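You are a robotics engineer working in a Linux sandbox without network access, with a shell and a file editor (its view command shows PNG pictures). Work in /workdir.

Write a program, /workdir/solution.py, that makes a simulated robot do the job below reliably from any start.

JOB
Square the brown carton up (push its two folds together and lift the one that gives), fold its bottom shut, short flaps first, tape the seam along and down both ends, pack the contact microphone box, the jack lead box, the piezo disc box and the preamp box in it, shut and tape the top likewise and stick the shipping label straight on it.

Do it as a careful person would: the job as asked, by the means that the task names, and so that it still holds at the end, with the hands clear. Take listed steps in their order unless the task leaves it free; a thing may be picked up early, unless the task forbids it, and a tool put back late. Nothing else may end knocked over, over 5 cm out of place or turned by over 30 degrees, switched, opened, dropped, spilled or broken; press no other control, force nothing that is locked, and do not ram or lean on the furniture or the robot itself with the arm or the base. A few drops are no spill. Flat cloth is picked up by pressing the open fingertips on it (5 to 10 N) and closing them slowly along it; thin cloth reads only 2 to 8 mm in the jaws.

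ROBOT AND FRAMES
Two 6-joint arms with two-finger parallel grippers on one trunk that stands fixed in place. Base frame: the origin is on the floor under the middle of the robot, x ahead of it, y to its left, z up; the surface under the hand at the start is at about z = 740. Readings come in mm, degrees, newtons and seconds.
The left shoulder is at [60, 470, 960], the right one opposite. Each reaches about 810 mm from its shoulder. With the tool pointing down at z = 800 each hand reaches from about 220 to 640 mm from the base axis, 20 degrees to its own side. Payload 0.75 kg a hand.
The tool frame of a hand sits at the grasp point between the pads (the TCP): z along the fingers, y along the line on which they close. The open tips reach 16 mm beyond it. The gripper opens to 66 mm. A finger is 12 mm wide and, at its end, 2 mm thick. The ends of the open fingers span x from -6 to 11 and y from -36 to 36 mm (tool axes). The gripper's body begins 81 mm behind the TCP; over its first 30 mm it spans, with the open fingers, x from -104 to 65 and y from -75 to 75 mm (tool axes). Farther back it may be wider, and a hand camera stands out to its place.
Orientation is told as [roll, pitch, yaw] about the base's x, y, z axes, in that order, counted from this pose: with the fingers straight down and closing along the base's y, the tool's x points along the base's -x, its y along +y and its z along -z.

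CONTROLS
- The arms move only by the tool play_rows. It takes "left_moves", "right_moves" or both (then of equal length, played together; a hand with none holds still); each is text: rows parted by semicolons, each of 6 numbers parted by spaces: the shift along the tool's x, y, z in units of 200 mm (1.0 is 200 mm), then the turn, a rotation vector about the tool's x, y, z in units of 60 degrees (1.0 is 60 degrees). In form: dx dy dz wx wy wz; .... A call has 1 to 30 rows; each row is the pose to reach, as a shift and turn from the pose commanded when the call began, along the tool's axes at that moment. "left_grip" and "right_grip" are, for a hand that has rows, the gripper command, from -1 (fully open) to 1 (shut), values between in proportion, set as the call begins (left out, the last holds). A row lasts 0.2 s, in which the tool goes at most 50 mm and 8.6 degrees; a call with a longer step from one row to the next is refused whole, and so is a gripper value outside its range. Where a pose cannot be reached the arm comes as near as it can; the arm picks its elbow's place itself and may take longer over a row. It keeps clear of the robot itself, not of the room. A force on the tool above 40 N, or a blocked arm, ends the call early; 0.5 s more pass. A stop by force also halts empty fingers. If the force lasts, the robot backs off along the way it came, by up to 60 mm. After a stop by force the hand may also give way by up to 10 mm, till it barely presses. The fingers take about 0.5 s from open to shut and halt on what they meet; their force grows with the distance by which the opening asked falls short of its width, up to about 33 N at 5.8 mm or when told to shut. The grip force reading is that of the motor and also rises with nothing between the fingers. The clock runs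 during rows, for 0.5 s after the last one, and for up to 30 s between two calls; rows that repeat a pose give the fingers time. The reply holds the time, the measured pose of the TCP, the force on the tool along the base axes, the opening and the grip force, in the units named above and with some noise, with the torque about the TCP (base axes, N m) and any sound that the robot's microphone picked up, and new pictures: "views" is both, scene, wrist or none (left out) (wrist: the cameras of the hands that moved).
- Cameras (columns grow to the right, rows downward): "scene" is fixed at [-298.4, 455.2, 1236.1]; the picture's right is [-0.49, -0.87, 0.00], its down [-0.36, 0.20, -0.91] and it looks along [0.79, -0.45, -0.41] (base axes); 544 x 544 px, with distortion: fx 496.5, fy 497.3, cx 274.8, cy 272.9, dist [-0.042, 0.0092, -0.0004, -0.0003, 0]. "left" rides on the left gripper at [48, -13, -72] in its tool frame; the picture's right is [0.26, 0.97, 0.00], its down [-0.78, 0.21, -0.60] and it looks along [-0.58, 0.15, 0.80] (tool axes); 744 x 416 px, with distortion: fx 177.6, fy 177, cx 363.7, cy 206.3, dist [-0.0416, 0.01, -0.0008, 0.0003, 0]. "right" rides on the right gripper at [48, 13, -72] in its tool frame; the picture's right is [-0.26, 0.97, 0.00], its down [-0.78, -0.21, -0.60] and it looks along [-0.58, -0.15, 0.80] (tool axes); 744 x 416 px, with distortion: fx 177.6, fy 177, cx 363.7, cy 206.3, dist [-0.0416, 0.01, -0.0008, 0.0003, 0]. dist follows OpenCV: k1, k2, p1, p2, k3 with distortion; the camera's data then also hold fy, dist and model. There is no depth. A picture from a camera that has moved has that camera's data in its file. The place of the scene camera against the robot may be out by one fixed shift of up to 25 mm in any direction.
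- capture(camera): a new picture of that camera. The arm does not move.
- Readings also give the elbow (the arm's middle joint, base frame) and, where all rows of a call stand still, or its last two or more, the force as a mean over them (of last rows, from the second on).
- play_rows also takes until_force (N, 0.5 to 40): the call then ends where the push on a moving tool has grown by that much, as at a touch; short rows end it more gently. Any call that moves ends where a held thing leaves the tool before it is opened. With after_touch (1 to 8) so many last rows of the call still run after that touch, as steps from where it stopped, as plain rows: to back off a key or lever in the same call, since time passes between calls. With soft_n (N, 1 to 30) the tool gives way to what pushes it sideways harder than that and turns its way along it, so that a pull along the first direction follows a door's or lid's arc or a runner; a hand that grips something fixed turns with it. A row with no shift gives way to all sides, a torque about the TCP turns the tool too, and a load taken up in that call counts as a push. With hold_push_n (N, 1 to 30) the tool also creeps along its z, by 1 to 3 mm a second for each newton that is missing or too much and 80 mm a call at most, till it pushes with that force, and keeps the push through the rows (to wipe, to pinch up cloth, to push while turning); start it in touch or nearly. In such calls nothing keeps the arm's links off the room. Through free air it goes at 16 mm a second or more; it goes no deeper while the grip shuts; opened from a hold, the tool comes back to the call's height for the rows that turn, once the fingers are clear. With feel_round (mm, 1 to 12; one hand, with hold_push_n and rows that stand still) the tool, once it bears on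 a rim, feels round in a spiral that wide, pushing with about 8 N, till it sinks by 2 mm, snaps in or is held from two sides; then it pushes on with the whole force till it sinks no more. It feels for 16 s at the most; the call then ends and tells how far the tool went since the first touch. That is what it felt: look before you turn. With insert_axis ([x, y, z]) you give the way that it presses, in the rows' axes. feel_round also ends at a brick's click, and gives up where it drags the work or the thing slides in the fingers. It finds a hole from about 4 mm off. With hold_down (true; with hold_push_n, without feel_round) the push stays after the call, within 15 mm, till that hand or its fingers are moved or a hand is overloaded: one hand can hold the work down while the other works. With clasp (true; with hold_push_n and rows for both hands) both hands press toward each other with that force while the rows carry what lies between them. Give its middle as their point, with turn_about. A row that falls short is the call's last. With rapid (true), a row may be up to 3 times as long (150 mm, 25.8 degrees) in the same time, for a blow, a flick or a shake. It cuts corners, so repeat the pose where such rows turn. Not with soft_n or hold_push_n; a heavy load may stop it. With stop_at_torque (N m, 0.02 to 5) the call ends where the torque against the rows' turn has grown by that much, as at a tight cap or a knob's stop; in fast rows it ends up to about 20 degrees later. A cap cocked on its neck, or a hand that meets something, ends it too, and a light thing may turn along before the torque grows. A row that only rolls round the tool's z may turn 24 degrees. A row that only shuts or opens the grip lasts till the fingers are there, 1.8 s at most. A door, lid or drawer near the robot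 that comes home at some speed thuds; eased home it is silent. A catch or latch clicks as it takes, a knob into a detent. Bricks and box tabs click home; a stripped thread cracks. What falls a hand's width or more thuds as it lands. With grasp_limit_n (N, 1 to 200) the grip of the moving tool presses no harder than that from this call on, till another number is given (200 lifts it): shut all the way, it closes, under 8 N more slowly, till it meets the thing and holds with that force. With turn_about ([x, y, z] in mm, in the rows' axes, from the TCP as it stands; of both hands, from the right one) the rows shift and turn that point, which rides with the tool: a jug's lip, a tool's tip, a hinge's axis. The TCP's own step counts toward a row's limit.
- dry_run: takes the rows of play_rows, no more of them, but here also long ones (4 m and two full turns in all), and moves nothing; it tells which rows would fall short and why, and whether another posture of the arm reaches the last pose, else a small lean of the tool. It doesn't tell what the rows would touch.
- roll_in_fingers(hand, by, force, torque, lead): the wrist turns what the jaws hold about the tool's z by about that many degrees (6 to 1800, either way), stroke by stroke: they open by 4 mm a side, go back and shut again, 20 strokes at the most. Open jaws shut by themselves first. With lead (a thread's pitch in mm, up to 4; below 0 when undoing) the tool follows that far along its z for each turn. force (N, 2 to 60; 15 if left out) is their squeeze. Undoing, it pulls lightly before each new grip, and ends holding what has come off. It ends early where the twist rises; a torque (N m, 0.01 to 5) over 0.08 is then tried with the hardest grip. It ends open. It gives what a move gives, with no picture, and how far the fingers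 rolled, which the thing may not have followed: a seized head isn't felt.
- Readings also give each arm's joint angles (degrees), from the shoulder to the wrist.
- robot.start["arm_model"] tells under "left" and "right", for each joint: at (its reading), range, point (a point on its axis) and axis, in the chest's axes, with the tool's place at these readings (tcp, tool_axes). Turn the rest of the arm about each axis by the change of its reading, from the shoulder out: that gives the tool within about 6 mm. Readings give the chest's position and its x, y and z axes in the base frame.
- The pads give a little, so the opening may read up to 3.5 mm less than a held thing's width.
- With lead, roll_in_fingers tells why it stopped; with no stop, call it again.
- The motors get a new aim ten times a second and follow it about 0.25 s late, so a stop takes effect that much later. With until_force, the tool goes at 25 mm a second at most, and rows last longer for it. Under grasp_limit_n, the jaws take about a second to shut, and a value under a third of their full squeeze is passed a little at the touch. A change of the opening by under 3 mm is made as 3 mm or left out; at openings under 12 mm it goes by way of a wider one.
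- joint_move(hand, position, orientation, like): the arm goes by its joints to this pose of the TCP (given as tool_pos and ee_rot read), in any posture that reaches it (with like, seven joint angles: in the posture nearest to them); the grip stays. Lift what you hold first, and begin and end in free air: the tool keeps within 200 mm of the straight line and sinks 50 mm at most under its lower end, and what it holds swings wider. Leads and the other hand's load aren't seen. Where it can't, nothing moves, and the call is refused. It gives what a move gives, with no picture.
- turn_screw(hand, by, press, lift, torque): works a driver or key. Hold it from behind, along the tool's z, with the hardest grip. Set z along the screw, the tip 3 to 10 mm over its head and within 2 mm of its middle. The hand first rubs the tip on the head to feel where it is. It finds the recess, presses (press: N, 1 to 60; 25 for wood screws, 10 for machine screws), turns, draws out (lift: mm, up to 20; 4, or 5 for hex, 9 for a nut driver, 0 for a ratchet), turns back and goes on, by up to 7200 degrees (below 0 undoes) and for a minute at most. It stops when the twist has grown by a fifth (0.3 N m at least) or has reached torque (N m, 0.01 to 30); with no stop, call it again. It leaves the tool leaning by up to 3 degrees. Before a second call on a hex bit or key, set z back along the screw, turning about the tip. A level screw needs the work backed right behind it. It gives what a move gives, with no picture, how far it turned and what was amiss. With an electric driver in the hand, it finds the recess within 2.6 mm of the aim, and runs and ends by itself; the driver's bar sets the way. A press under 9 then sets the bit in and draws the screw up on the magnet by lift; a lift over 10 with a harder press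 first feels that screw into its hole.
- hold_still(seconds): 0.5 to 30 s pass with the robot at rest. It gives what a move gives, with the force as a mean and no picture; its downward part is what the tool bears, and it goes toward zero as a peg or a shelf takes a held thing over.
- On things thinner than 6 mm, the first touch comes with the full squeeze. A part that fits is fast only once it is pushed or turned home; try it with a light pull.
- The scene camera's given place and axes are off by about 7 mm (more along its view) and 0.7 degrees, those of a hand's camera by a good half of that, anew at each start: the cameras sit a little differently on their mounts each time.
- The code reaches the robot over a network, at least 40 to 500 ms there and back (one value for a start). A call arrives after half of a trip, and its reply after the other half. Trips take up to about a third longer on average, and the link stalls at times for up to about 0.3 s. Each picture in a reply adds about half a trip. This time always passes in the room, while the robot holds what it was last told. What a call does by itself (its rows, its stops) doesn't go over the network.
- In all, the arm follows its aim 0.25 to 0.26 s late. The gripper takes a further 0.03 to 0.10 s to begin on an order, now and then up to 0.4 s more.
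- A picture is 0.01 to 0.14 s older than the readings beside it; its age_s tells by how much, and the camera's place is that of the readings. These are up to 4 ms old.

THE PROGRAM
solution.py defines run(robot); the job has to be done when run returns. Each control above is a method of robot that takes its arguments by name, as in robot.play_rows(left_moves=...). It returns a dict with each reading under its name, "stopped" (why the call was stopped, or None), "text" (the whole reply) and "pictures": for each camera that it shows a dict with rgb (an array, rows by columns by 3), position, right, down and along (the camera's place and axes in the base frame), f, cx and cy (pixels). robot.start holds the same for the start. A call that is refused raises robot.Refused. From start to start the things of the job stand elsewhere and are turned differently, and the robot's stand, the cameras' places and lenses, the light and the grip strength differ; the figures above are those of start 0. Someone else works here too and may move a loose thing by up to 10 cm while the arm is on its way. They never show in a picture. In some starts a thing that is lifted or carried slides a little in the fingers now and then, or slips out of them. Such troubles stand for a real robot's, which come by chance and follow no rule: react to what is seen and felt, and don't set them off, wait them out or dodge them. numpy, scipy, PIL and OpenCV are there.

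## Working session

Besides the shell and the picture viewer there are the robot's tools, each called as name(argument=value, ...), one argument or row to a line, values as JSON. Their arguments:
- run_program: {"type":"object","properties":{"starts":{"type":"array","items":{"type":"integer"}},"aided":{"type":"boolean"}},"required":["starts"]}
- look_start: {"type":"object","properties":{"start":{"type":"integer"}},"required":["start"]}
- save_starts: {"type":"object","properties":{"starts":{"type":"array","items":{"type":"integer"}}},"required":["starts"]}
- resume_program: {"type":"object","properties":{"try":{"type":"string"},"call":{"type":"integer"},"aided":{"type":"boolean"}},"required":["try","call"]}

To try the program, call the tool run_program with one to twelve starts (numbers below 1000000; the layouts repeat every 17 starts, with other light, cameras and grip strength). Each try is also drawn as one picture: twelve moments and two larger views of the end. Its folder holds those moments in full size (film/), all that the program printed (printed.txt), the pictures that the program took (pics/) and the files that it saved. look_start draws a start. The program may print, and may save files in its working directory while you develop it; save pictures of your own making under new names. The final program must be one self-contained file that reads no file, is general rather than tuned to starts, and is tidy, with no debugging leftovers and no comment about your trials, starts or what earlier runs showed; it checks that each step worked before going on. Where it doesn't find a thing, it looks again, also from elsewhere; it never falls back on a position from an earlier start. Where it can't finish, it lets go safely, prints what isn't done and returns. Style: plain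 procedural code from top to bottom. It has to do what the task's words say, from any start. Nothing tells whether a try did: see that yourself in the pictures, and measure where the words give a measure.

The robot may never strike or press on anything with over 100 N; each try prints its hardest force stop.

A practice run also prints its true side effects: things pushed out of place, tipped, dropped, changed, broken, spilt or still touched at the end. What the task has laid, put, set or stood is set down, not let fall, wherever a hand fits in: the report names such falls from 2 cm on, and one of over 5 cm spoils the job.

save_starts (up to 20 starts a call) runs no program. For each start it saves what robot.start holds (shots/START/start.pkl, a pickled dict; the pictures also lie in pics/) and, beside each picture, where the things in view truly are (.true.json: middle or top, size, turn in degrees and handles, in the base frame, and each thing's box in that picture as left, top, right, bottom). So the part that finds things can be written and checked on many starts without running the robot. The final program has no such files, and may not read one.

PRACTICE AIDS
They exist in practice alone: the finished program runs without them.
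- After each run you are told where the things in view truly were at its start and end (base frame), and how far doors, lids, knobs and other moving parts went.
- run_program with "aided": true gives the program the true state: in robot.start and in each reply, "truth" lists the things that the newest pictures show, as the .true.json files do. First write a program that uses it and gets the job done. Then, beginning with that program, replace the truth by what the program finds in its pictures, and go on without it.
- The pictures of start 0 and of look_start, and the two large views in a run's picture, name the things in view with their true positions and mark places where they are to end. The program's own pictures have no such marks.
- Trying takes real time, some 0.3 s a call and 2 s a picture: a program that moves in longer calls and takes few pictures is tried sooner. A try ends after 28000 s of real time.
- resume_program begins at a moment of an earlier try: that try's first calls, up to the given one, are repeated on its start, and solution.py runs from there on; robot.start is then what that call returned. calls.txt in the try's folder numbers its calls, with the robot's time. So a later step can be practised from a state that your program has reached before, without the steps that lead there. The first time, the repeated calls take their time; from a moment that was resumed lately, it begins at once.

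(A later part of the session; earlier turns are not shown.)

```bash
cd /workdir && cat src/90pack.py src/91label.py src/92run.py
```

```text
# ---------------------------------------------------------------- turning over and packing

SLOTS = {"contact microphone box": (35, 0, -15, 16, 0), "jack lead box": (-35, 0, 15, 16, 0),
         "piezo disc box": (37, 90, 10, 12, 36), "preamp box": (-37, -90, -10, 12, 32)}
BOX_IN_HAND = dict(x=5, y=1, z=4, phi=2, roll=2, pitch=6)
FLOOR = TABLE + 7.5


def cradle(place, flip):
    """Cradle two opposite corners in the open jaws and carry the carton to (x, y, phi).

    With flip it is rolled half a turn about that diagonal on the way, onto its taped end.
    """
    c, corner = WORLD["carton"], V(LONG / 2 + CARD, SHORT / 2 + CARD)
    skew, z = bearing(corner), TABLE + (CARD + DEEP) / 2 if flip else c["z"]

    def poses(x, y, z, diagonal, roll, gap, force):
        T, pitch, hands = spin(roll * heading(diagonal)), 32 * cosd(roll), {}
        for h in HANDS:
            out, up = SIDE[h] * T @ heading(diagonal + skew - 45), T @ EZ
            edge = V(x, y, z) + (-28 if flip else 22) * up + SIDE[h] * norm(corner) * heading(diagonal)
            hands[h] = tip(edge + out * (gap - 33 + 6 * abs(sind(pitch))), frame(-out * cosd(pitch) - up * sind(pitch), up))
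        return hands

    def pushes(*key):
        return {h: -SIDE[h] * key[-1] * heading(key[3]) for h in HANDS}

    def stations(pose, *keys):
        return [(*np.add(pose, (0, 0, up, 0, 0)), gap, force) for up, gap, force in keys]

    def span():  #dbg
        return norm(np.subtract(*[where(h)[0] for h in HANDS])) - norm(np.subtract(*[aim(h)[0] for h in HANDS]))  #dbg

    now, end = (c["x"], c["y"], c["z"], c["phi"] - skew, 0), (*place[:2], z, place[2] + (skew if flip else -skew), 180 * flip)
    clasp = stations(now, (60, 45, 0), (0, 45, 0), (0, 0, 0), (0, 0, 10))
    air = [(400, -15, 935, 100, angle, 0, 10) for angle in range(0, 181, 15)] if flip else stations(now, (18, 0, 10))
    down = stations(end, (18, 0, 10), (-5, 0, 10), (0, 0, 0), (16, 42, 0), (70, 46, 0))
    why(paths_of(poses, clasp + air + down), 66, "carton")  #dbg
    if not reach_for("carton", SHUT, paths_of(poses, clasp + air + down), 66):
        return
    glide(poses, clasp, 6, pushes)
    show("clasp %.0f" % span())  #dbg
    glide(poses, clasp[-1:] + air[:1], 8, pushes)
    show("up %.0f" % span())  #dbg
    if flip:
        glide(poses, air, 2, pushes)
        show("rolled %.0f" % span())  #dbg
        c.update(z=z, **flaps("upper", 0, 0, 0, 0), **flaps("lower", 90, 90, 90, 90))
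    glide(poses, air[-1:] + down[:1], 13, pushes)
    glide(poses, down, 5, pushes)
    c.update(zip(("x", "y", "phi"), place))


def spread_long_flaps(place):
    """Pinch the long flaps, turn the carton to (x, y, phi) by them, and bend them outward to make room for the hand."""
    c = WORLD["carton"]

    def poses(x, y, phi, lift, angle, radius, lean, along, width, *forces):
        hands = {}
        for h in HANDS:
            u, out = SIDE[h] * heading(phi), SIDE[h] * heading(phi - 90)
            hinge = V(x, y, c["z"] + DEEP / 2 + lift) + (SHORT + CARD) / 2 * out + along * u
            up, side = EZ * cosd(lean) + out * sind(lean), out * cosd(lean) - EZ * sind(lean)
            hands[h] = tip(on_flap(hinge, out, angle, radius, -min(width, 2)) + width / 2 * side, frame(-up * cosd(20) - u * sind(20), u))
        return hands

    def pushes(*key):
        return {h: SIDE[h] * key[-2] * heading(key[2] - 90) - key[-1] * EZ for h in HANDS}

    now = (c["x"], c["y"], c["phi"])
    keys = [(*now, 0, 0, 105, 0, 45, 0, 0, 0), (*now, 0, 0, 50, 0, 45, 0, 0, 0), (*now, 6, 0, 50, 0, 45, 0, 0, 0), (*place, 6, 0, 50, 0, 45, 0, 0, 0)]
    keys += [(*place, *key) for key in (
        (-2, 0, 50, 0, 45, 0, 0, 0), (-2, -30, 50, 30, 45, 0, 0, 0), (-2, -30, 50, 30, 45, 30, 0, 0), (0, -38, 52, 28, 15, 30, 0, 1), (0, -60, 54, 28, 0, 30, 2, 4),
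        (0, -85, 56, 25, 0, 30, 0, 5), (0, -105, 56, 15, 0, 30, -1, 5), (0, -60, 56, 15, 0, 30, 0, 0), (0, -25, 105, 15, 0, 30, 0, 0))]
    if not reach_for("carton", UPRIGHT, paths_of(poses, keys), 40):
        return
    glide(poses, keys[:2], 5)
    grip(HANDS, 0)
    show("pinch")  #dbg
    if min(map(opening, HANDS)) < 1:
        grip(HANDS, 40)
        withdraw(HANDS, 55 * EZ)
        return
    glide(poses, keys[1:3], 2)
    glide(poses, keys[2:4], 12)
    glide(poses, keys[3:6], 5)
    glide(poses, keys[5:7], 3, grips={h: 30 for h in HANDS})
    glide(poses, keys[6:], 6, pushes)
    c.update(zip(("x", "y", "phi"), place), upper0=-50, upper2=-50)


def pitched(roll, pitch):
    """Tool axes that point down, leaning about the x axis by roll and toward it by pitch."""
    return spin(roll * EX) @ frame(V(-sind(pitch), 0, -cosd(pitch)), EX)


def slot_pose(name):
    """The tool's pose that sets the held box down in its slot. The hand leans clear of the carton's wall."""
    (top, u, v), (across, turn, roll, pitch, under), (place, axes) = carton_top(), SLOTS[name], S["grasp"]["left"]
    R = about_z(bearing(u) + turn) @ pitched(roll, pitch)
    return level(top, FLOOR + under + np.abs(R @ axes)[2] @ BOXES[name] / 2) + across * v - R @ place, R


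def box_grasp(name):
    """The tool's pose for the best grip across a box's width."""
    (p, R), height, choices = pose_of(WORLD[name]), BOXES[name][2], []
    for turn, roll, pitch in ((a, b, c) for a in (0, 180) for b in (0, -12, 12) for c in (6, 15, 24)):
        grasp = tip(p + R[:, 2] * (height / 2 - min(height - 9 - abs(roll) / 2, 22)), R @ about_z(turn) @ pitched(roll, pitch))
        path = [shifted(grasp, -70 * grasp[1][:, 2]), grasp, shifted(grasp, 80 * EZ)]
        q = posture("left", path)
        if q is not None:
            room = min(headroom({"left": path}, 66, name), distance_between(finger_parts(grasp, 66), things_about(name)))
            choices.append((2 * min(room, 6) - abs(pitch - 15) / 3 - abs(roll) / 2 - abs(q[5]) / 30 + min(q[2] - 55, 0) / 2, grasp))
    if not choices:
        raise Failed("the %s is out of reach" % name)
    log("  grasp score %.0f" % max(c[0] for c in choices))  #dbg
    return max(choices, key=lambda choice: choice[0])[1]


def pick_box(name):
    """Pick a box up with the left hand. Tells whether it is in the jaws."""
    h = "left"
    find(name, LOOSE, [h])
    for _ in range(3):
        grasp, (p, R) = box_grasp(name), pose_of(WORLD[name])
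        held = R.T @ (grasp[0] - p), R.T @ grasp[1]
        reach({h: [shifted(grasp, -70 * grasp[1][:, 2]), grasp, shifted(grasp, 80 * EZ)]}, {h: 66})
        settle([h])
        if not locate(name, [snap(h), snap("scene")], LOOSE):
            return False
        if norm(middle_of(name) - p) < 10 and angle_between(pose_of(WORLD[name])[1], R) < 12:
            break
    p, R = pose_of(WORLD[name])
    grasp = p + R @ held[0], R @ held[1]
    go({h: shifted(grasp, -35 * grasp[1][:, 2])}, 14)
    settle([h])
    if go({h: grasp}, 7):
        grip([h], 0, 6, grasp_limit_n=14)
    show("held", [h])  #dbg
    if not holds(h, BOXES[name][1]):
        grip([h], 66)
    withdraw([h], 80 * EZ)
    if not holds(h, BOXES[name][1]):
        return False
    carry(h, name, (grasp[1].T @ (p - grasp[0]), grasp[1].T @ R))
    del WORLD[name]
    return True


def put_box(name):
    """Set the held box down in its slot. Tells whether it was still in the jaws by then."""
    h, width, (across, turn) = "left", BOXES[name][1], SLOTS[name][:2]
    put, (top, u, v) = slot_pose(name), carton_top()
    above = level(top, 910) + 25 * u + across / 3 * v, put[1]
    reach({h: [above, put]})
    settle([h])
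    look_in_hand(h, name, BOX_IN_HAND, [h, "right"])
    locate("carton", [snap(camera) for camera in ("right", "scene")], UPRIGHT)
    if holds(h, width):
        put = slot_pose(name)
        held = S["held"][h]; empty(h); why({h: [shifted(put, 50 * EZ), put]}, width + 7, *BOXES); S["held"][h] = held  #dbg
        go({h: shifted(put, -42 * put[1][:, 2] * cosd(turn) + 25 * EZ * abs(sind(turn)))}, 16)
        settle([h])
        go({h: put}, 6)
        show("put", [h])  #dbg
    held = holds(h, width)
    release(h, name, FLOOR + SLOTS[name][4] + BOXES[name][2] / 2)
    grip([h], width + 7, grasp_limit_n=200)
    go({h: shifted(aim(h), -40 * put[1][:, 2])}, 10)
    go({h: above})
    locate(name, [snap(h), snap("right")], LOOSE, 0)
    return held


# ---------------------------------------------------------------- the label

LABEL_IN_HAND = dict(x=4, y=4, z=4, phi=5, roll=3, pitch=7)
NIP, DROOP, ASIDE = 47, 37, -35


def nip(at, phi, turn, pitch=25):
    """The pose of jaws that lie one above the other at a point of the label, whose length runs along phi."""
    return tip(at, about_z(phi) @ about_y(pitch) @ about_z(turn) @ frame(EX, -EY))


def pick_label():
    """Pinch the edge of the label that overhangs its feeder and peel it off. Gives the fingers' turn from its length."""
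    label = find("label", FLAT, ["right"])
    phi, edge = label["phi"], middle_of("label") - NIP * heading(label["phi"])

    def poses(turn, pitch, back, up):
        return {"right": nip(edge - back * heading(phi) + up * EZ, phi, turn, pitch)}

    def course(turn, pitch):
        return [(turn, pitch, *key) for key in ((24, 60), (20, 0), (0, -1), (8, 15))] + [(turn, 25, 22, 60), (turn, 25, -10, 140)]

    def merit(keys):
        return min(headroom(paths_of(poses, keys), 26, "label"), 12) - abs(keys[0][0] + 10) / 6 - keys[0][1] / 3

    keys = max((course(turn, pitch) for turn in range(-40, 1, 10) for pitch in (25, 31, 37)), key=merit)
    turn = keys[0][0]
    log("turn %d %d" % keys[0][:2]); why(paths_of(poses, keys), 26, "label")  #dbg
    reach(paths_of(poses, keys), {"right": 26})
    for part in (keys[:2], keys[1:3]):
        glide(poses, part, 5)
        settle(["right"])
    grip(["right"], 0, 4)
    show("nipped", ["right"]); true_label()  #dbg
    glide(poses, keys[2:], 7)
    (p, R), hanging = nip(ZERO, 0, turn), about_y(DROOP)
    carry("right", "label", (R.T @ (NIP * hanging[:, 0] - p), R.T @ hanging))
    del WORLD["label"]
    return turn


def lay_label(turn):
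    """Hang the label over the front flap, set it straight, and lower it from its far end on."""
    top, u, v = carton_top()
    reach({"right": [nip(top + ASIDE * v + along * u + height * EZ, bearing(u), turn) for along, height in ((-28, 85), (-48, 12))]})
    settle(["right"])
    for view in ((210, -14, 55), (260, 5, 60), (240, -30, 45)):
        turn_to({"left": (top + ASIDE * v + 40 * EZ, *view)})
        if look_in_hand("right", "label", LABEL_IN_HAND, ["left", "scene"]):
            break
    locate("carton", [snap("left"), snap("scene")], SHUT)
    (top, u, v), (p, R), (place, axes) = carton_top(), aim("right"), S["grasp"]["right"]
    R = about_z(wrap(bearing(u) + 90 - bearing(R @ axes[:, 1]))) @ R
    start = tip(top + (ASIDE - (R @ (place - 16 * EZ)) @ v) * v - 28 * u + 2 * EZ, R)
    go({"right": shifted(start, 75 * EZ)}, 8)
    settle(["right"], 1)
    true_label()  #dbg
    for back, height in ((0, 58), (-16, 30), (-20, 10)):
        go({"right": shifted(start, back * u + height * EZ)}, 5)
        true_label()  #dbg
    WORLD["label"] = dict(zip("xyz", top + ASIDE * v + 2 * EZ), phi=bearing(u), roll=0, pitch=0)


def press_label():
    """Pin the label with the left hand, draw the right one out, and press the label down all along."""
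    top, u, v = carton_top()

    def poses(along, height, force):
        return {"left": tip(top + along * u + ASIDE * v + height * EZ, frame(-EZ * cosd(40) - u * sind(40), u))}

    def dab(along):
        glide(poses, [(along, 16, 0), (along, 4, 0), (along, 4, 9), (along, 4, 9)], 3, lambda *key: {"left": -key[2] * EZ})

    empty("right")
    reach(paths_of(poses, [(25, 60, 0), (-48, 4, 0)]), {"left": 40})
    go(poses(20, 16, 0), 12)
    settle(["left"])
    dab(20)
    grip(["right"], 14)
    go({"right": shifted(aim("right"), -28 * u + 3 * EZ)}, 5)
    go({"right": shifted(aim("right"), -50 * u - 60 * v + 60 * EZ)}, 16)
    for last, along in zip((20, 50, 35, 5, -10, -24, -37), (50, 35, 5, -10, -24, -37, -50)):
        glide(poses, [(last, 4, 9), (last, 4, 0), (last, 18, 0), (along, 16, 0)], 2, lambda *key: {"left": -key[2] * EZ})
        dab(along)
        true_label()  #dbg
    withdraw(["left"], 70 * EZ)




# ---------------------------------------------------------------- the job

def prepare():
    calibrate()
    survey()


def open_up():
    """Open the flat carton and stand it on its lower flaps."""
    c = WORLD["carton"]
    for force in (19, 19, 22, 22, 24, 24):
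        if c["theta"] < 12:
            spread_tube(force)
            save_state("spread")  #dbg
        if find("carton", LYING)["theta"] >= 12:
            lying = dict(c)
            stand_up()
            if c["tilt"] and look_for("carton", UPRIGHT):
                return
            c.update(lying)
    raise Failed("the carton does not open")


def square_up():
    c, beyond = WORLD["carton"], 141
    for _ in range(5):
        twist_square(beyond)
        if abs(find("carton", UPRIGHT)["theta"] - 90) <= 6:
            return
        if c["theta"] > 70:
            beyond = min(beyond + 90 - c["theta"], 152)
    raise Failed("the carton does not stay square")


def fold_short_flaps():
    gap = 19
    for _ in range(5):
        crease_short_flaps(PLACE, gap)
        c = find("carton", UPRIGHT)
        least = min(c["upper1"], c["upper3"])
        if least > 91:
            return
        if least > 70:
            gap = max(gap - (97 - least) / 3.5, 12)
    raise Failed("the short flaps do not stay down")


def with_gun(press):
    """Fetch the gun, tape the seam and lay the gun back. Tells whether the tape ran off in one piece."""
    whole = False
    for _ in range(5):
        try:
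            if not take_gun():
                continue
            save_state("gun")  #dbg
            if not whole:
                try:
                    whole = tape_seam(press)
                except Dropped:
                    raise
                except Failed as error:
                    print(error)
                    log("  FAILED %s" % error)  #dbg
                    withdraw(["right"], 80 * EZ)
            save_state("taped")  #dbg
            return_gun()
            return whole
        except Dropped:
            log("  DROPPED gun")  #dbg
            release("right", "gun", S["rest"][0][2])
            grip(["right"], 54)
    raise Failed("the tape gun does not stay in the hand")


def is_shut():
    return min(WORLD["carton"]["upper0"], WORLD["carton"]["upper2"]) > 70


def in_place():
    """Whether the carton stands where the right arm can take the gun over it."""
    c = WORLD["carton"]
    return norm((c["x"] - PLACE[0], c["y"] - PLACE[1])) < 18 and -2 < c["phi"] - PLACE[2] < 8


def shut_and_tape():
    c = WORLD["carton"]
    for press in (7.5, 7.5, 8, 8.5, 8.5, 9, 9.5):
        if not in_place() and min(c["upper0"], c["upper2"]) > -20:
            cradle((*PLACE[:2], PLACE[2] + 2), False)
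            find("carton", NEARLY_SHUT)
        whole = False
        if hold_long_flaps() if is_shut() else shut_long_flaps():
            save_state("shut")  #dbg
            whole = with_gun(press)
            withdraw(["left"], 50 * EZ + 40 * carton_top()[2])
        find("carton", NEARLY_SHUT)
        if whole and is_shut() and tails_show():
            c.update(flaps("upper", 90, 92, 90, 92))
            return
    raise Failed("the seam is not taped")


def turn_upright():
    """Turn the carton onto its taped bottom and spread its long flaps."""
    c = WORLD["carton"]
    for _ in range(4):
        before = dict(c)
        cradle((380, -12, 82), True)
        if c["lower1"] and look_for("carton", UPRIGHT):
            break
        c.update(before)
        find("carton", SHUT)
    else:
        raise Failed("the carton is not turned over")
    save_state("flipped")  #dbg
    for _ in range(4):
        spread_long_flaps(PLACE)
        find("carton", UPRIGHT)
        if max(c["upper0"], c["upper2"]) < -36:
            return
    raise Failed("the long flaps are in the way")


def pack():
    swing({"left": parked("left")})
    turn_to({"right": (middle_of("carton") + 40 * EZ, 330, 0, 45)})
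    for name, size in BOXES.items():
        for _ in range(5):
            try:
                if pick_box(name) and put_box(name):
                    break
            except Dropped:
                log("  DROPPED %s" % name); show("", ["left"])  #dbg
                release("left", name, TABLE + 6 + size[2] / 2)
                grip(["left"], 66)
        else:
            raise Failed("the %s is not packed" % name)
        save_state(name[:3])  #dbg
    find("carton", UPRIGHT)


def stick_label():
    find("carton", SHUT)
    lay_label(pick_label())
    press_label()
    label = find("label", FLAT)
    if abs(wrap(label["phi"] - WORLD["carton"]["phi"], 180)) > 5:
        raise Failed("the label is not straight")


def let_go():
    """Take the hands clear of the work, and lay the gun back if it is still held."""
    withdraw(HANDS, 40 * EZ)
    if "rest" in S and "gun" not in WORLD:
        return_gun()
    swing({h: parked(h) for h in HANDS})


JOB = (("finding the things", prepare), ("opening the carton", open_up), ("squaring it up", square_up),
       ("folding the bottom's short flaps", fold_short_flaps), ("shutting and taping the bottom", shut_and_tape),
       ("turning the carton over", turn_upright), ("packing the boxes", pack),
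       ("folding the top's short flaps", fold_short_flaps), ("shutting and taping the top", shut_and_tape),
       ("sticking the label on", stick_label))


def run(robot):
    begin(robot)
    work(0)  #dbg


def work(first):  #dbg
    for i, (what, step) in enumerate(JOB):
        if i < first: continue  #dbg
        save_state("s%d" % i)  #dbg
        try:
            step()
        except (Failed, S["robot"].Refused) as error:
            log("FAILED in %s: %s" % (what, error))  #dbg
            print("Stopped, because %s. Not done: %s." % (error, "; ".join(what for what, step in JOB[i:])))
            break
    else:
        print("The carton is packed, taped and labelled.")
    try:
        let_go()
    except (Failed, S["robot"].Refused) as error:
        print("The hands are not clear, because %s." % error)
```

```bash
cd /workdir && cat src/dbg.py dev/fa.py dev/fb.py
```

```text
# ---------------------------------------------------------------- dev only
import json, pickle, glob, os, time


def log(s):
    with open("log.txt", "a") as f:
        f.write(s + "\n" * bool(s))


def after_call(rows):
    rep = S["last"]
    extra = [l for l in rep["text"].split("\n") if not l.startswith(("time_s", "left_", "right_", "chest", "truth", "picture", "scene", "heard: rip", "heard: snap")) and "joints allow" not in l]
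    extra = [l for l in extra if l and not l.startswith("stops so far")]
    if extra:
        log("   !! %.1f " % rep["time_s"] + " / ".join(extra)[:130])


def show(tag="", hands=HANDS):
    r = S["last"]
    s = "%s t=%.1f" % (tag, r["time_s"])
    for h in hands:
        p = where(h)[0]
        s += " | %s %s off %s F %s w %.1f" % (h[0], np.round(p).astype(int).tolist(), np.round(p - aim(h)[0]).astype(int).tolist(), np.round(r[h + "_ft_force"]).astype(int).tolist(), r[h + "_grip_width"])
    log(s.replace(", ", ","))


def keep_shot(camera, r):
    S.setdefault("shots", []).append(dict(cam=camera, pic=r["pictures"][camera], motors={h: motors(h) for h in HANDS}, width={h: opening(h) for h in HANDS}, truth=r.get("truth"), t=S["last"]["time_s"], world={k: dict(v) for k, v in WORLD.items()}))


def overlay(view, names, zoom=1):
    im = np.clip(view["rgb"], 0, 255)
    im = np.where((view["free"] < 300)[..., None], 0.6 * im + V(60, 0, 60), im).astype(np.uint8)
    im = cv2.resize(im, None, fx=zoom, fy=zoom, interpolation=cv2.INTER_CUBIC)
    for name in names:
        ids, pixels, out, ends = contour(name, view)
        if len(ids):
            good = edges_near(name, view, pixels, out, 1, 2)[1].max(axis=1) > 0.15
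            for p, e, g in zip(pixels, ends, good):
                cv2.circle(im, tuple(int(round(v)) for v in ((p + 0.5) * zoom - 0.5) * 16), 14 + 6 * zoom, ((0, 255, 0) if g else (255, 0, 0)) if e else ((0, 255, 255) if g else (0, 0, 255)), -1, cv2.LINE_AA, 4)
    return im


def sheet(images, cols, path):
    h, w = max(i.shape[0] for i in images), max(i.shape[1] for i in images)
    M = np.zeros((h * -(-len(images) // cols), w * min(cols, len(images)), 3), np.uint8)
    for k, im in enumerate(images):
        M[h * (k // cols):h * (k // cols) + im.shape[0], w * (k % cols):w * (k % cols) + im.shape[1]] = im
    cv2.imwrite(path, M[..., ::-1])


TRUE_NAMES = {"gun": "red tape gun", "label": "shipping label"}


def true_carton(T):
    W = {k.replace("brown carton", "").strip(): v for k, v in T.items() if k.startswith("brown carton")}
    s = ""
    for a, b in (("", "back wall"), ("left wall", "right wall")):
        if a in W and b in W:
            s = "%s" % np.round((V(*W[a]["centre"]) + W[b]["centre"]) / 2).astype(int).tolist()
    if "" in W: s += " yaw %.0f tilt %.0f" % (W[""]["yaw"], W[""]["tilt"])
    if "left wall" in W and "right wall" in W: s += " phi %.0f" % bearing(V(*W["left wall"]["centre"]) - W["right wall"]["centre"])
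    th = [W[k]["now"] for k in ("left wall", "right wall") if k in W]
    s += " th %s" % ("%.0f" % th[0] if th else "?")
    for end in ("bottom", "top"):
        s += " %s " % end[0] + "/".join("%.0f" % W[k]["now"] if k in W else "?" for k in ("%s %s flap" % (side, end) for side in ("back", "left", "front", "right")))
    return s.replace(", ", ",")


def truth_now(n):
    return {t["name"]: t for shot in S.get("shots", [])[-n:] for t in shot["truth"] or []}


def report(name, views, share, tries):
    T, t = truth_now(len(views)), WORLD[name]
    s = "  see#%d %s %.2f%s [%.0f,%.0f,%.0f] phi %.0f" % (len(S["shots"]), name[:6], share, "*" * (tries > 1), t["x"], t["y"], t["z"], t["phi"])
    if name == "carton":
        s += " th %.0f " % t["theta"] + "/".join("%.0f" % t["upper%d" % i] for i in range(4)) + " || " + true_carton(T)
    elif TRUE_NAMES.get(name, name) in T:
        tr = T[TRUE_NAMES.get(name, name)]
        p, R = pose_of(t)
        s += " tilt %.0f || err %s yaw %.0f tilt %s" % (np.degrees(np.arccos(R[2, 2])), np.round(p + R @ V(45, 17.5, 0) * (name == "gun") - tr["centre"]).astype(int).tolist(), wrap(t["phi"] - tr["yaw"] - 90 * (name != "gun"), 180), tr["tilt"])
    log(s)
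    if name == "carton" or share < 0.7 or S.get("draw"):
        sheet([overlay(v, [name]) for v in views[-3:]], 3, "see_%03d_%s.jpg" % (len(S["shots"]), name[:3]))


def true_roller(tag, top, u, cam="scene"):
    r = S["robot"].capture(camera=cam); T = {t["name"]: t for t in r.get("truth") or []}
    p, R = where("right"); C = np.column_stack([u, np.cross(u, EZ), EZ])
    s = "  %s read %s F %s w %.1f" % (tag, (C.T @ (p + R @ S["contact"]["right"] - top)).round().astype(int).tolist(), (C.T @ S["last"]["right_ft_force"]).round().astype(int).tolist(), opening("right"))
    if "red tape gun" in T:
        g, hd = V(*T["red tape gun"]["centre"]), V(*T["red tape gun"]["handles"][0])
        a = unit(g - hd); z = R @ S["grasp"]["right"][1][:, 2]; z = unit(z - a * (z @ a)); x = spin(-9.94 * z) @ a
        s += " true %s lean %.0f tip %.0f" % ((C.T @ (g + 141.5 * x - 50.5 * np.cross(z, x) - top)).round().astype(int).tolist(), np.degrees(np.arctan2(-x @ u, -x[2])), np.degrees(np.arcsin(z[2])))
    for k, o in (("brown carton left wall", 106.75 * u), ("brown carton", -76.75 * C[:, 1])):
        if k in T: s += " c %s" % (C.T @ (T[k]["centre"] - o - top))[:2].round().astype(int).tolist(); break
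    s += " L%s" % (C.T @ lag("left")).round().astype(int).tolist()
    log(s.replace(", ", ",") + " " + S["heard"].replace("heard: ", "").replace("rip, ", "r").replace("rip", "r")[S.get("told", 0):]); S["told"] = len(S["heard"].replace("heard: ", "").replace("rip, ", "r").replace("rip", "r"))


def save_state(tag):
    state = {k: v for k, v in S.items() if k not in ("robot", "shots", "last")}; state["saved"] = S["last"]["time_s"]
    while os.path.exists("state_%s.pkl" % tag): tag += "+"
    pickle.dump((state, WORLD), open("state_%s.pkl" % tag, "wb"))
    log("== %s t=%.1f" % (tag, S["last"]["time_s"]))


def load_state(robot, run, tag):
    state, world = pickle.load(open("/workdir/runs/%s/state_%s.pkl" % (run, tag), "rb"))
    S.update(state, robot=robot, last=robot.start, shots=[])
    assert abs(state.get("saved", robot.start["time_s"]) - robot.start["time_s"]) < 0.25, state["saved"]
    WORLD.update(world); S.setdefault("grasp", {}); WORLD["carton"].setdefault("sway", 0)
    if int(run[:3]) <= 60: S["props"][0] = (LEAFLET, S["props"][0][1] - 335 * EX, np.eye(3))
    if int(run[:3]) <= 60: WORLD["gun"].update(zip("xy", pose_of(WORLD["gun"])[0] - pose_of(WORLD["gun"])[1] @ V(80.5, 24.8, 0)))


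def dump_shots():
    shots = S.get("shots", [])
    for shot in shots:
        if shot["pic"] is not None and shot["pic"]["rgb"].ndim == 3:
            shot["pic"] = dict(shot["pic"], rgb=cv2.imencode(".png", shot["pic"]["rgb"])[1].ravel())
    pickle.dump(shots, open("shots.pkl", "wb"))


def guarded(job):
    import traceback
    try:
        job()
    except Exception:
        log(" | ".join(l.strip() for l in traceback.format_exc().splitlines()[-12:] if "~~" not in l and "^^" not in l and "File" not in l)[-400:])
    dump_shots()




def why(paths, width, *but):
    names = ["table", "slab", "baseL", "baseR"] + ["prop%d" % i for i in range(len(S["props"]))]
    names += ["%s%d" % (n[:6], i) for n in WORLD if n not in but for i in range(len(parts_of(n, WORLD[n])))]
    solids, out = planes(FIXTURES + things_about(*but)), []
    for h, path in paths.items():
        plan = trace(h, path)
        if not plan:
            out.append("%s unreachable" % h); continue
        g, k, b = min((gaps(balls(h, q, width)[i:i + 1], solids).min(), k, i) for k, q in enumerate(plan) for i in range(2 * len(FINGER_BALLS), len(balls(h, q, width))))
        ball = balls(h, plan[k], width)[b:b + 1]
        out.append("%s %.0f %s step %d/%d ball %d at %s" % (h[0], g, names[gaps(ball, solids).argmin()], k, len(plan), b - 2 * len(FINGER_BALLS), ball[0, :3].round().astype(int).tolist()))
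    log("  room " + " | ".join(out))


def peek(tag, cams=("scene", "right")):
    views = [snap(c) for c in cams]
    show(tag); log("     " + true_carton(truth_now(len(cams))))
    S.setdefault("peeks", []).append(np.hstack([cv2.resize(np.clip(v["rgb"], 0, 255).astype(np.uint8)[(slice(150, 400), slice(100, 400)) if v["camera"] == "scene" else (slice(0, 416), slice(122, 622))], (360, 300)) for v in views]))
    cv2.putText(S["peeks"][-1], tag, (3, 14), 0, 0.5, (255, 255, 0), 1)
    sheet(S["peeks"][-12:], 4 // len(cams), "peek.jpg")


def ends_peek():
    top, u, v = carton_top()
    turn_to({"right": (top - 108 * u - 40 * EZ, 200, 75, 35), "left": (top + 108 * u - 40 * EZ, 200, 0, 40)})
    ends_draw({h: snap(h) for h in HANDS})


def ends_draw(views):
    top, u, v = carton_top()
    ims = []
    for h, s in (("right", -1), ("left", 1)):
        view = views[h]
        a, z = np.meshgrid(np.arange(-90, 90, 0.5), np.arange(10, -110, -0.5))
        ims.append(np.clip(sample(view["rgb"], project(view, top + s * 108.5 * u + a[..., None] * v * -s + z[..., None] * EZ)) * 1.3, 0, 255).astype(np.uint8))
        a, b = np.meshgrid(np.arange(-125, 125, 0.7), np.arange(84, -84, -0.7))
        ims.append(np.clip(sample(view["rgb"], project(view, top + 2 * EZ - a[..., None] * u + b[..., None] * v)), 0, 255).astype(np.uint8))
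    S.setdefault("ends", []).extend(ims)
    sheet(S["ends"], 4, "ends.jpg")


def true_label():
    T = {t["name"]: t for c in ("scene", "left") for t in S["robot"].capture(camera=c).get("truth") or []}
    if "shipping label" in T and "brown carton left wall" in T:
        t = T["shipping label"]; top, u, v = carton_top()
        u = heading(wrap(T["brown carton"]["yaw"] - bearing(u), 180) + bearing(u)) if "brown carton" in T else u
        d = V(*t["centre"]) - T["brown carton left wall"]["centre"] + 106.75 * u
        log("   label along %.0f across %.0f yaw %.0f tilt %s z %s" % (d @ u, d @ np.cross(u, EZ), wrap(t["yaw"] + 90 - bearing(u), 180), t["tilt"], t["foot_top_z"]))


def load_any(robot):
    best = None
    S["last"] = robot.start
    for f in sorted(glob.glob("/workdir/runs/*/state_*.pkl"))[::-1]:
        if int(f.split("/")[3][:3]) < 75: continue
        state, world = pickle.load(open(f, "rb"))
        d = abs(state["saved"] - robot.start["time_s"]) + sum(np.abs(state["q"][h] - state["offset"][h] - motors(h)).sum() for h in HANDS) / 100
        if best is None or d < best[0] - 1e-9: best = (d, f, state, world)
    S.update(best[2], robot=robot, last=robot.start, shots=[]); WORLD.update(best[3])
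    upgrade(WORLD["carton"])
    log("loaded %s %.2f" % (best[1][14:], best[0]))
    return best[1].split("state_")[1][:-4]


def upgrade(c):
    if "lower" in c: c.update(flaps("lower", *(c["lower"] + c.get("sway", 0) * V(1, 0, -1, 0)))); del c["lower"]
    return c
_run = run
def run(robot):
    guarded(lambda: _run(robot))
def run(robot):
    def job():
        tag = load_any(robot)
        exec(JOBTEXT)
    guarded(job)
```

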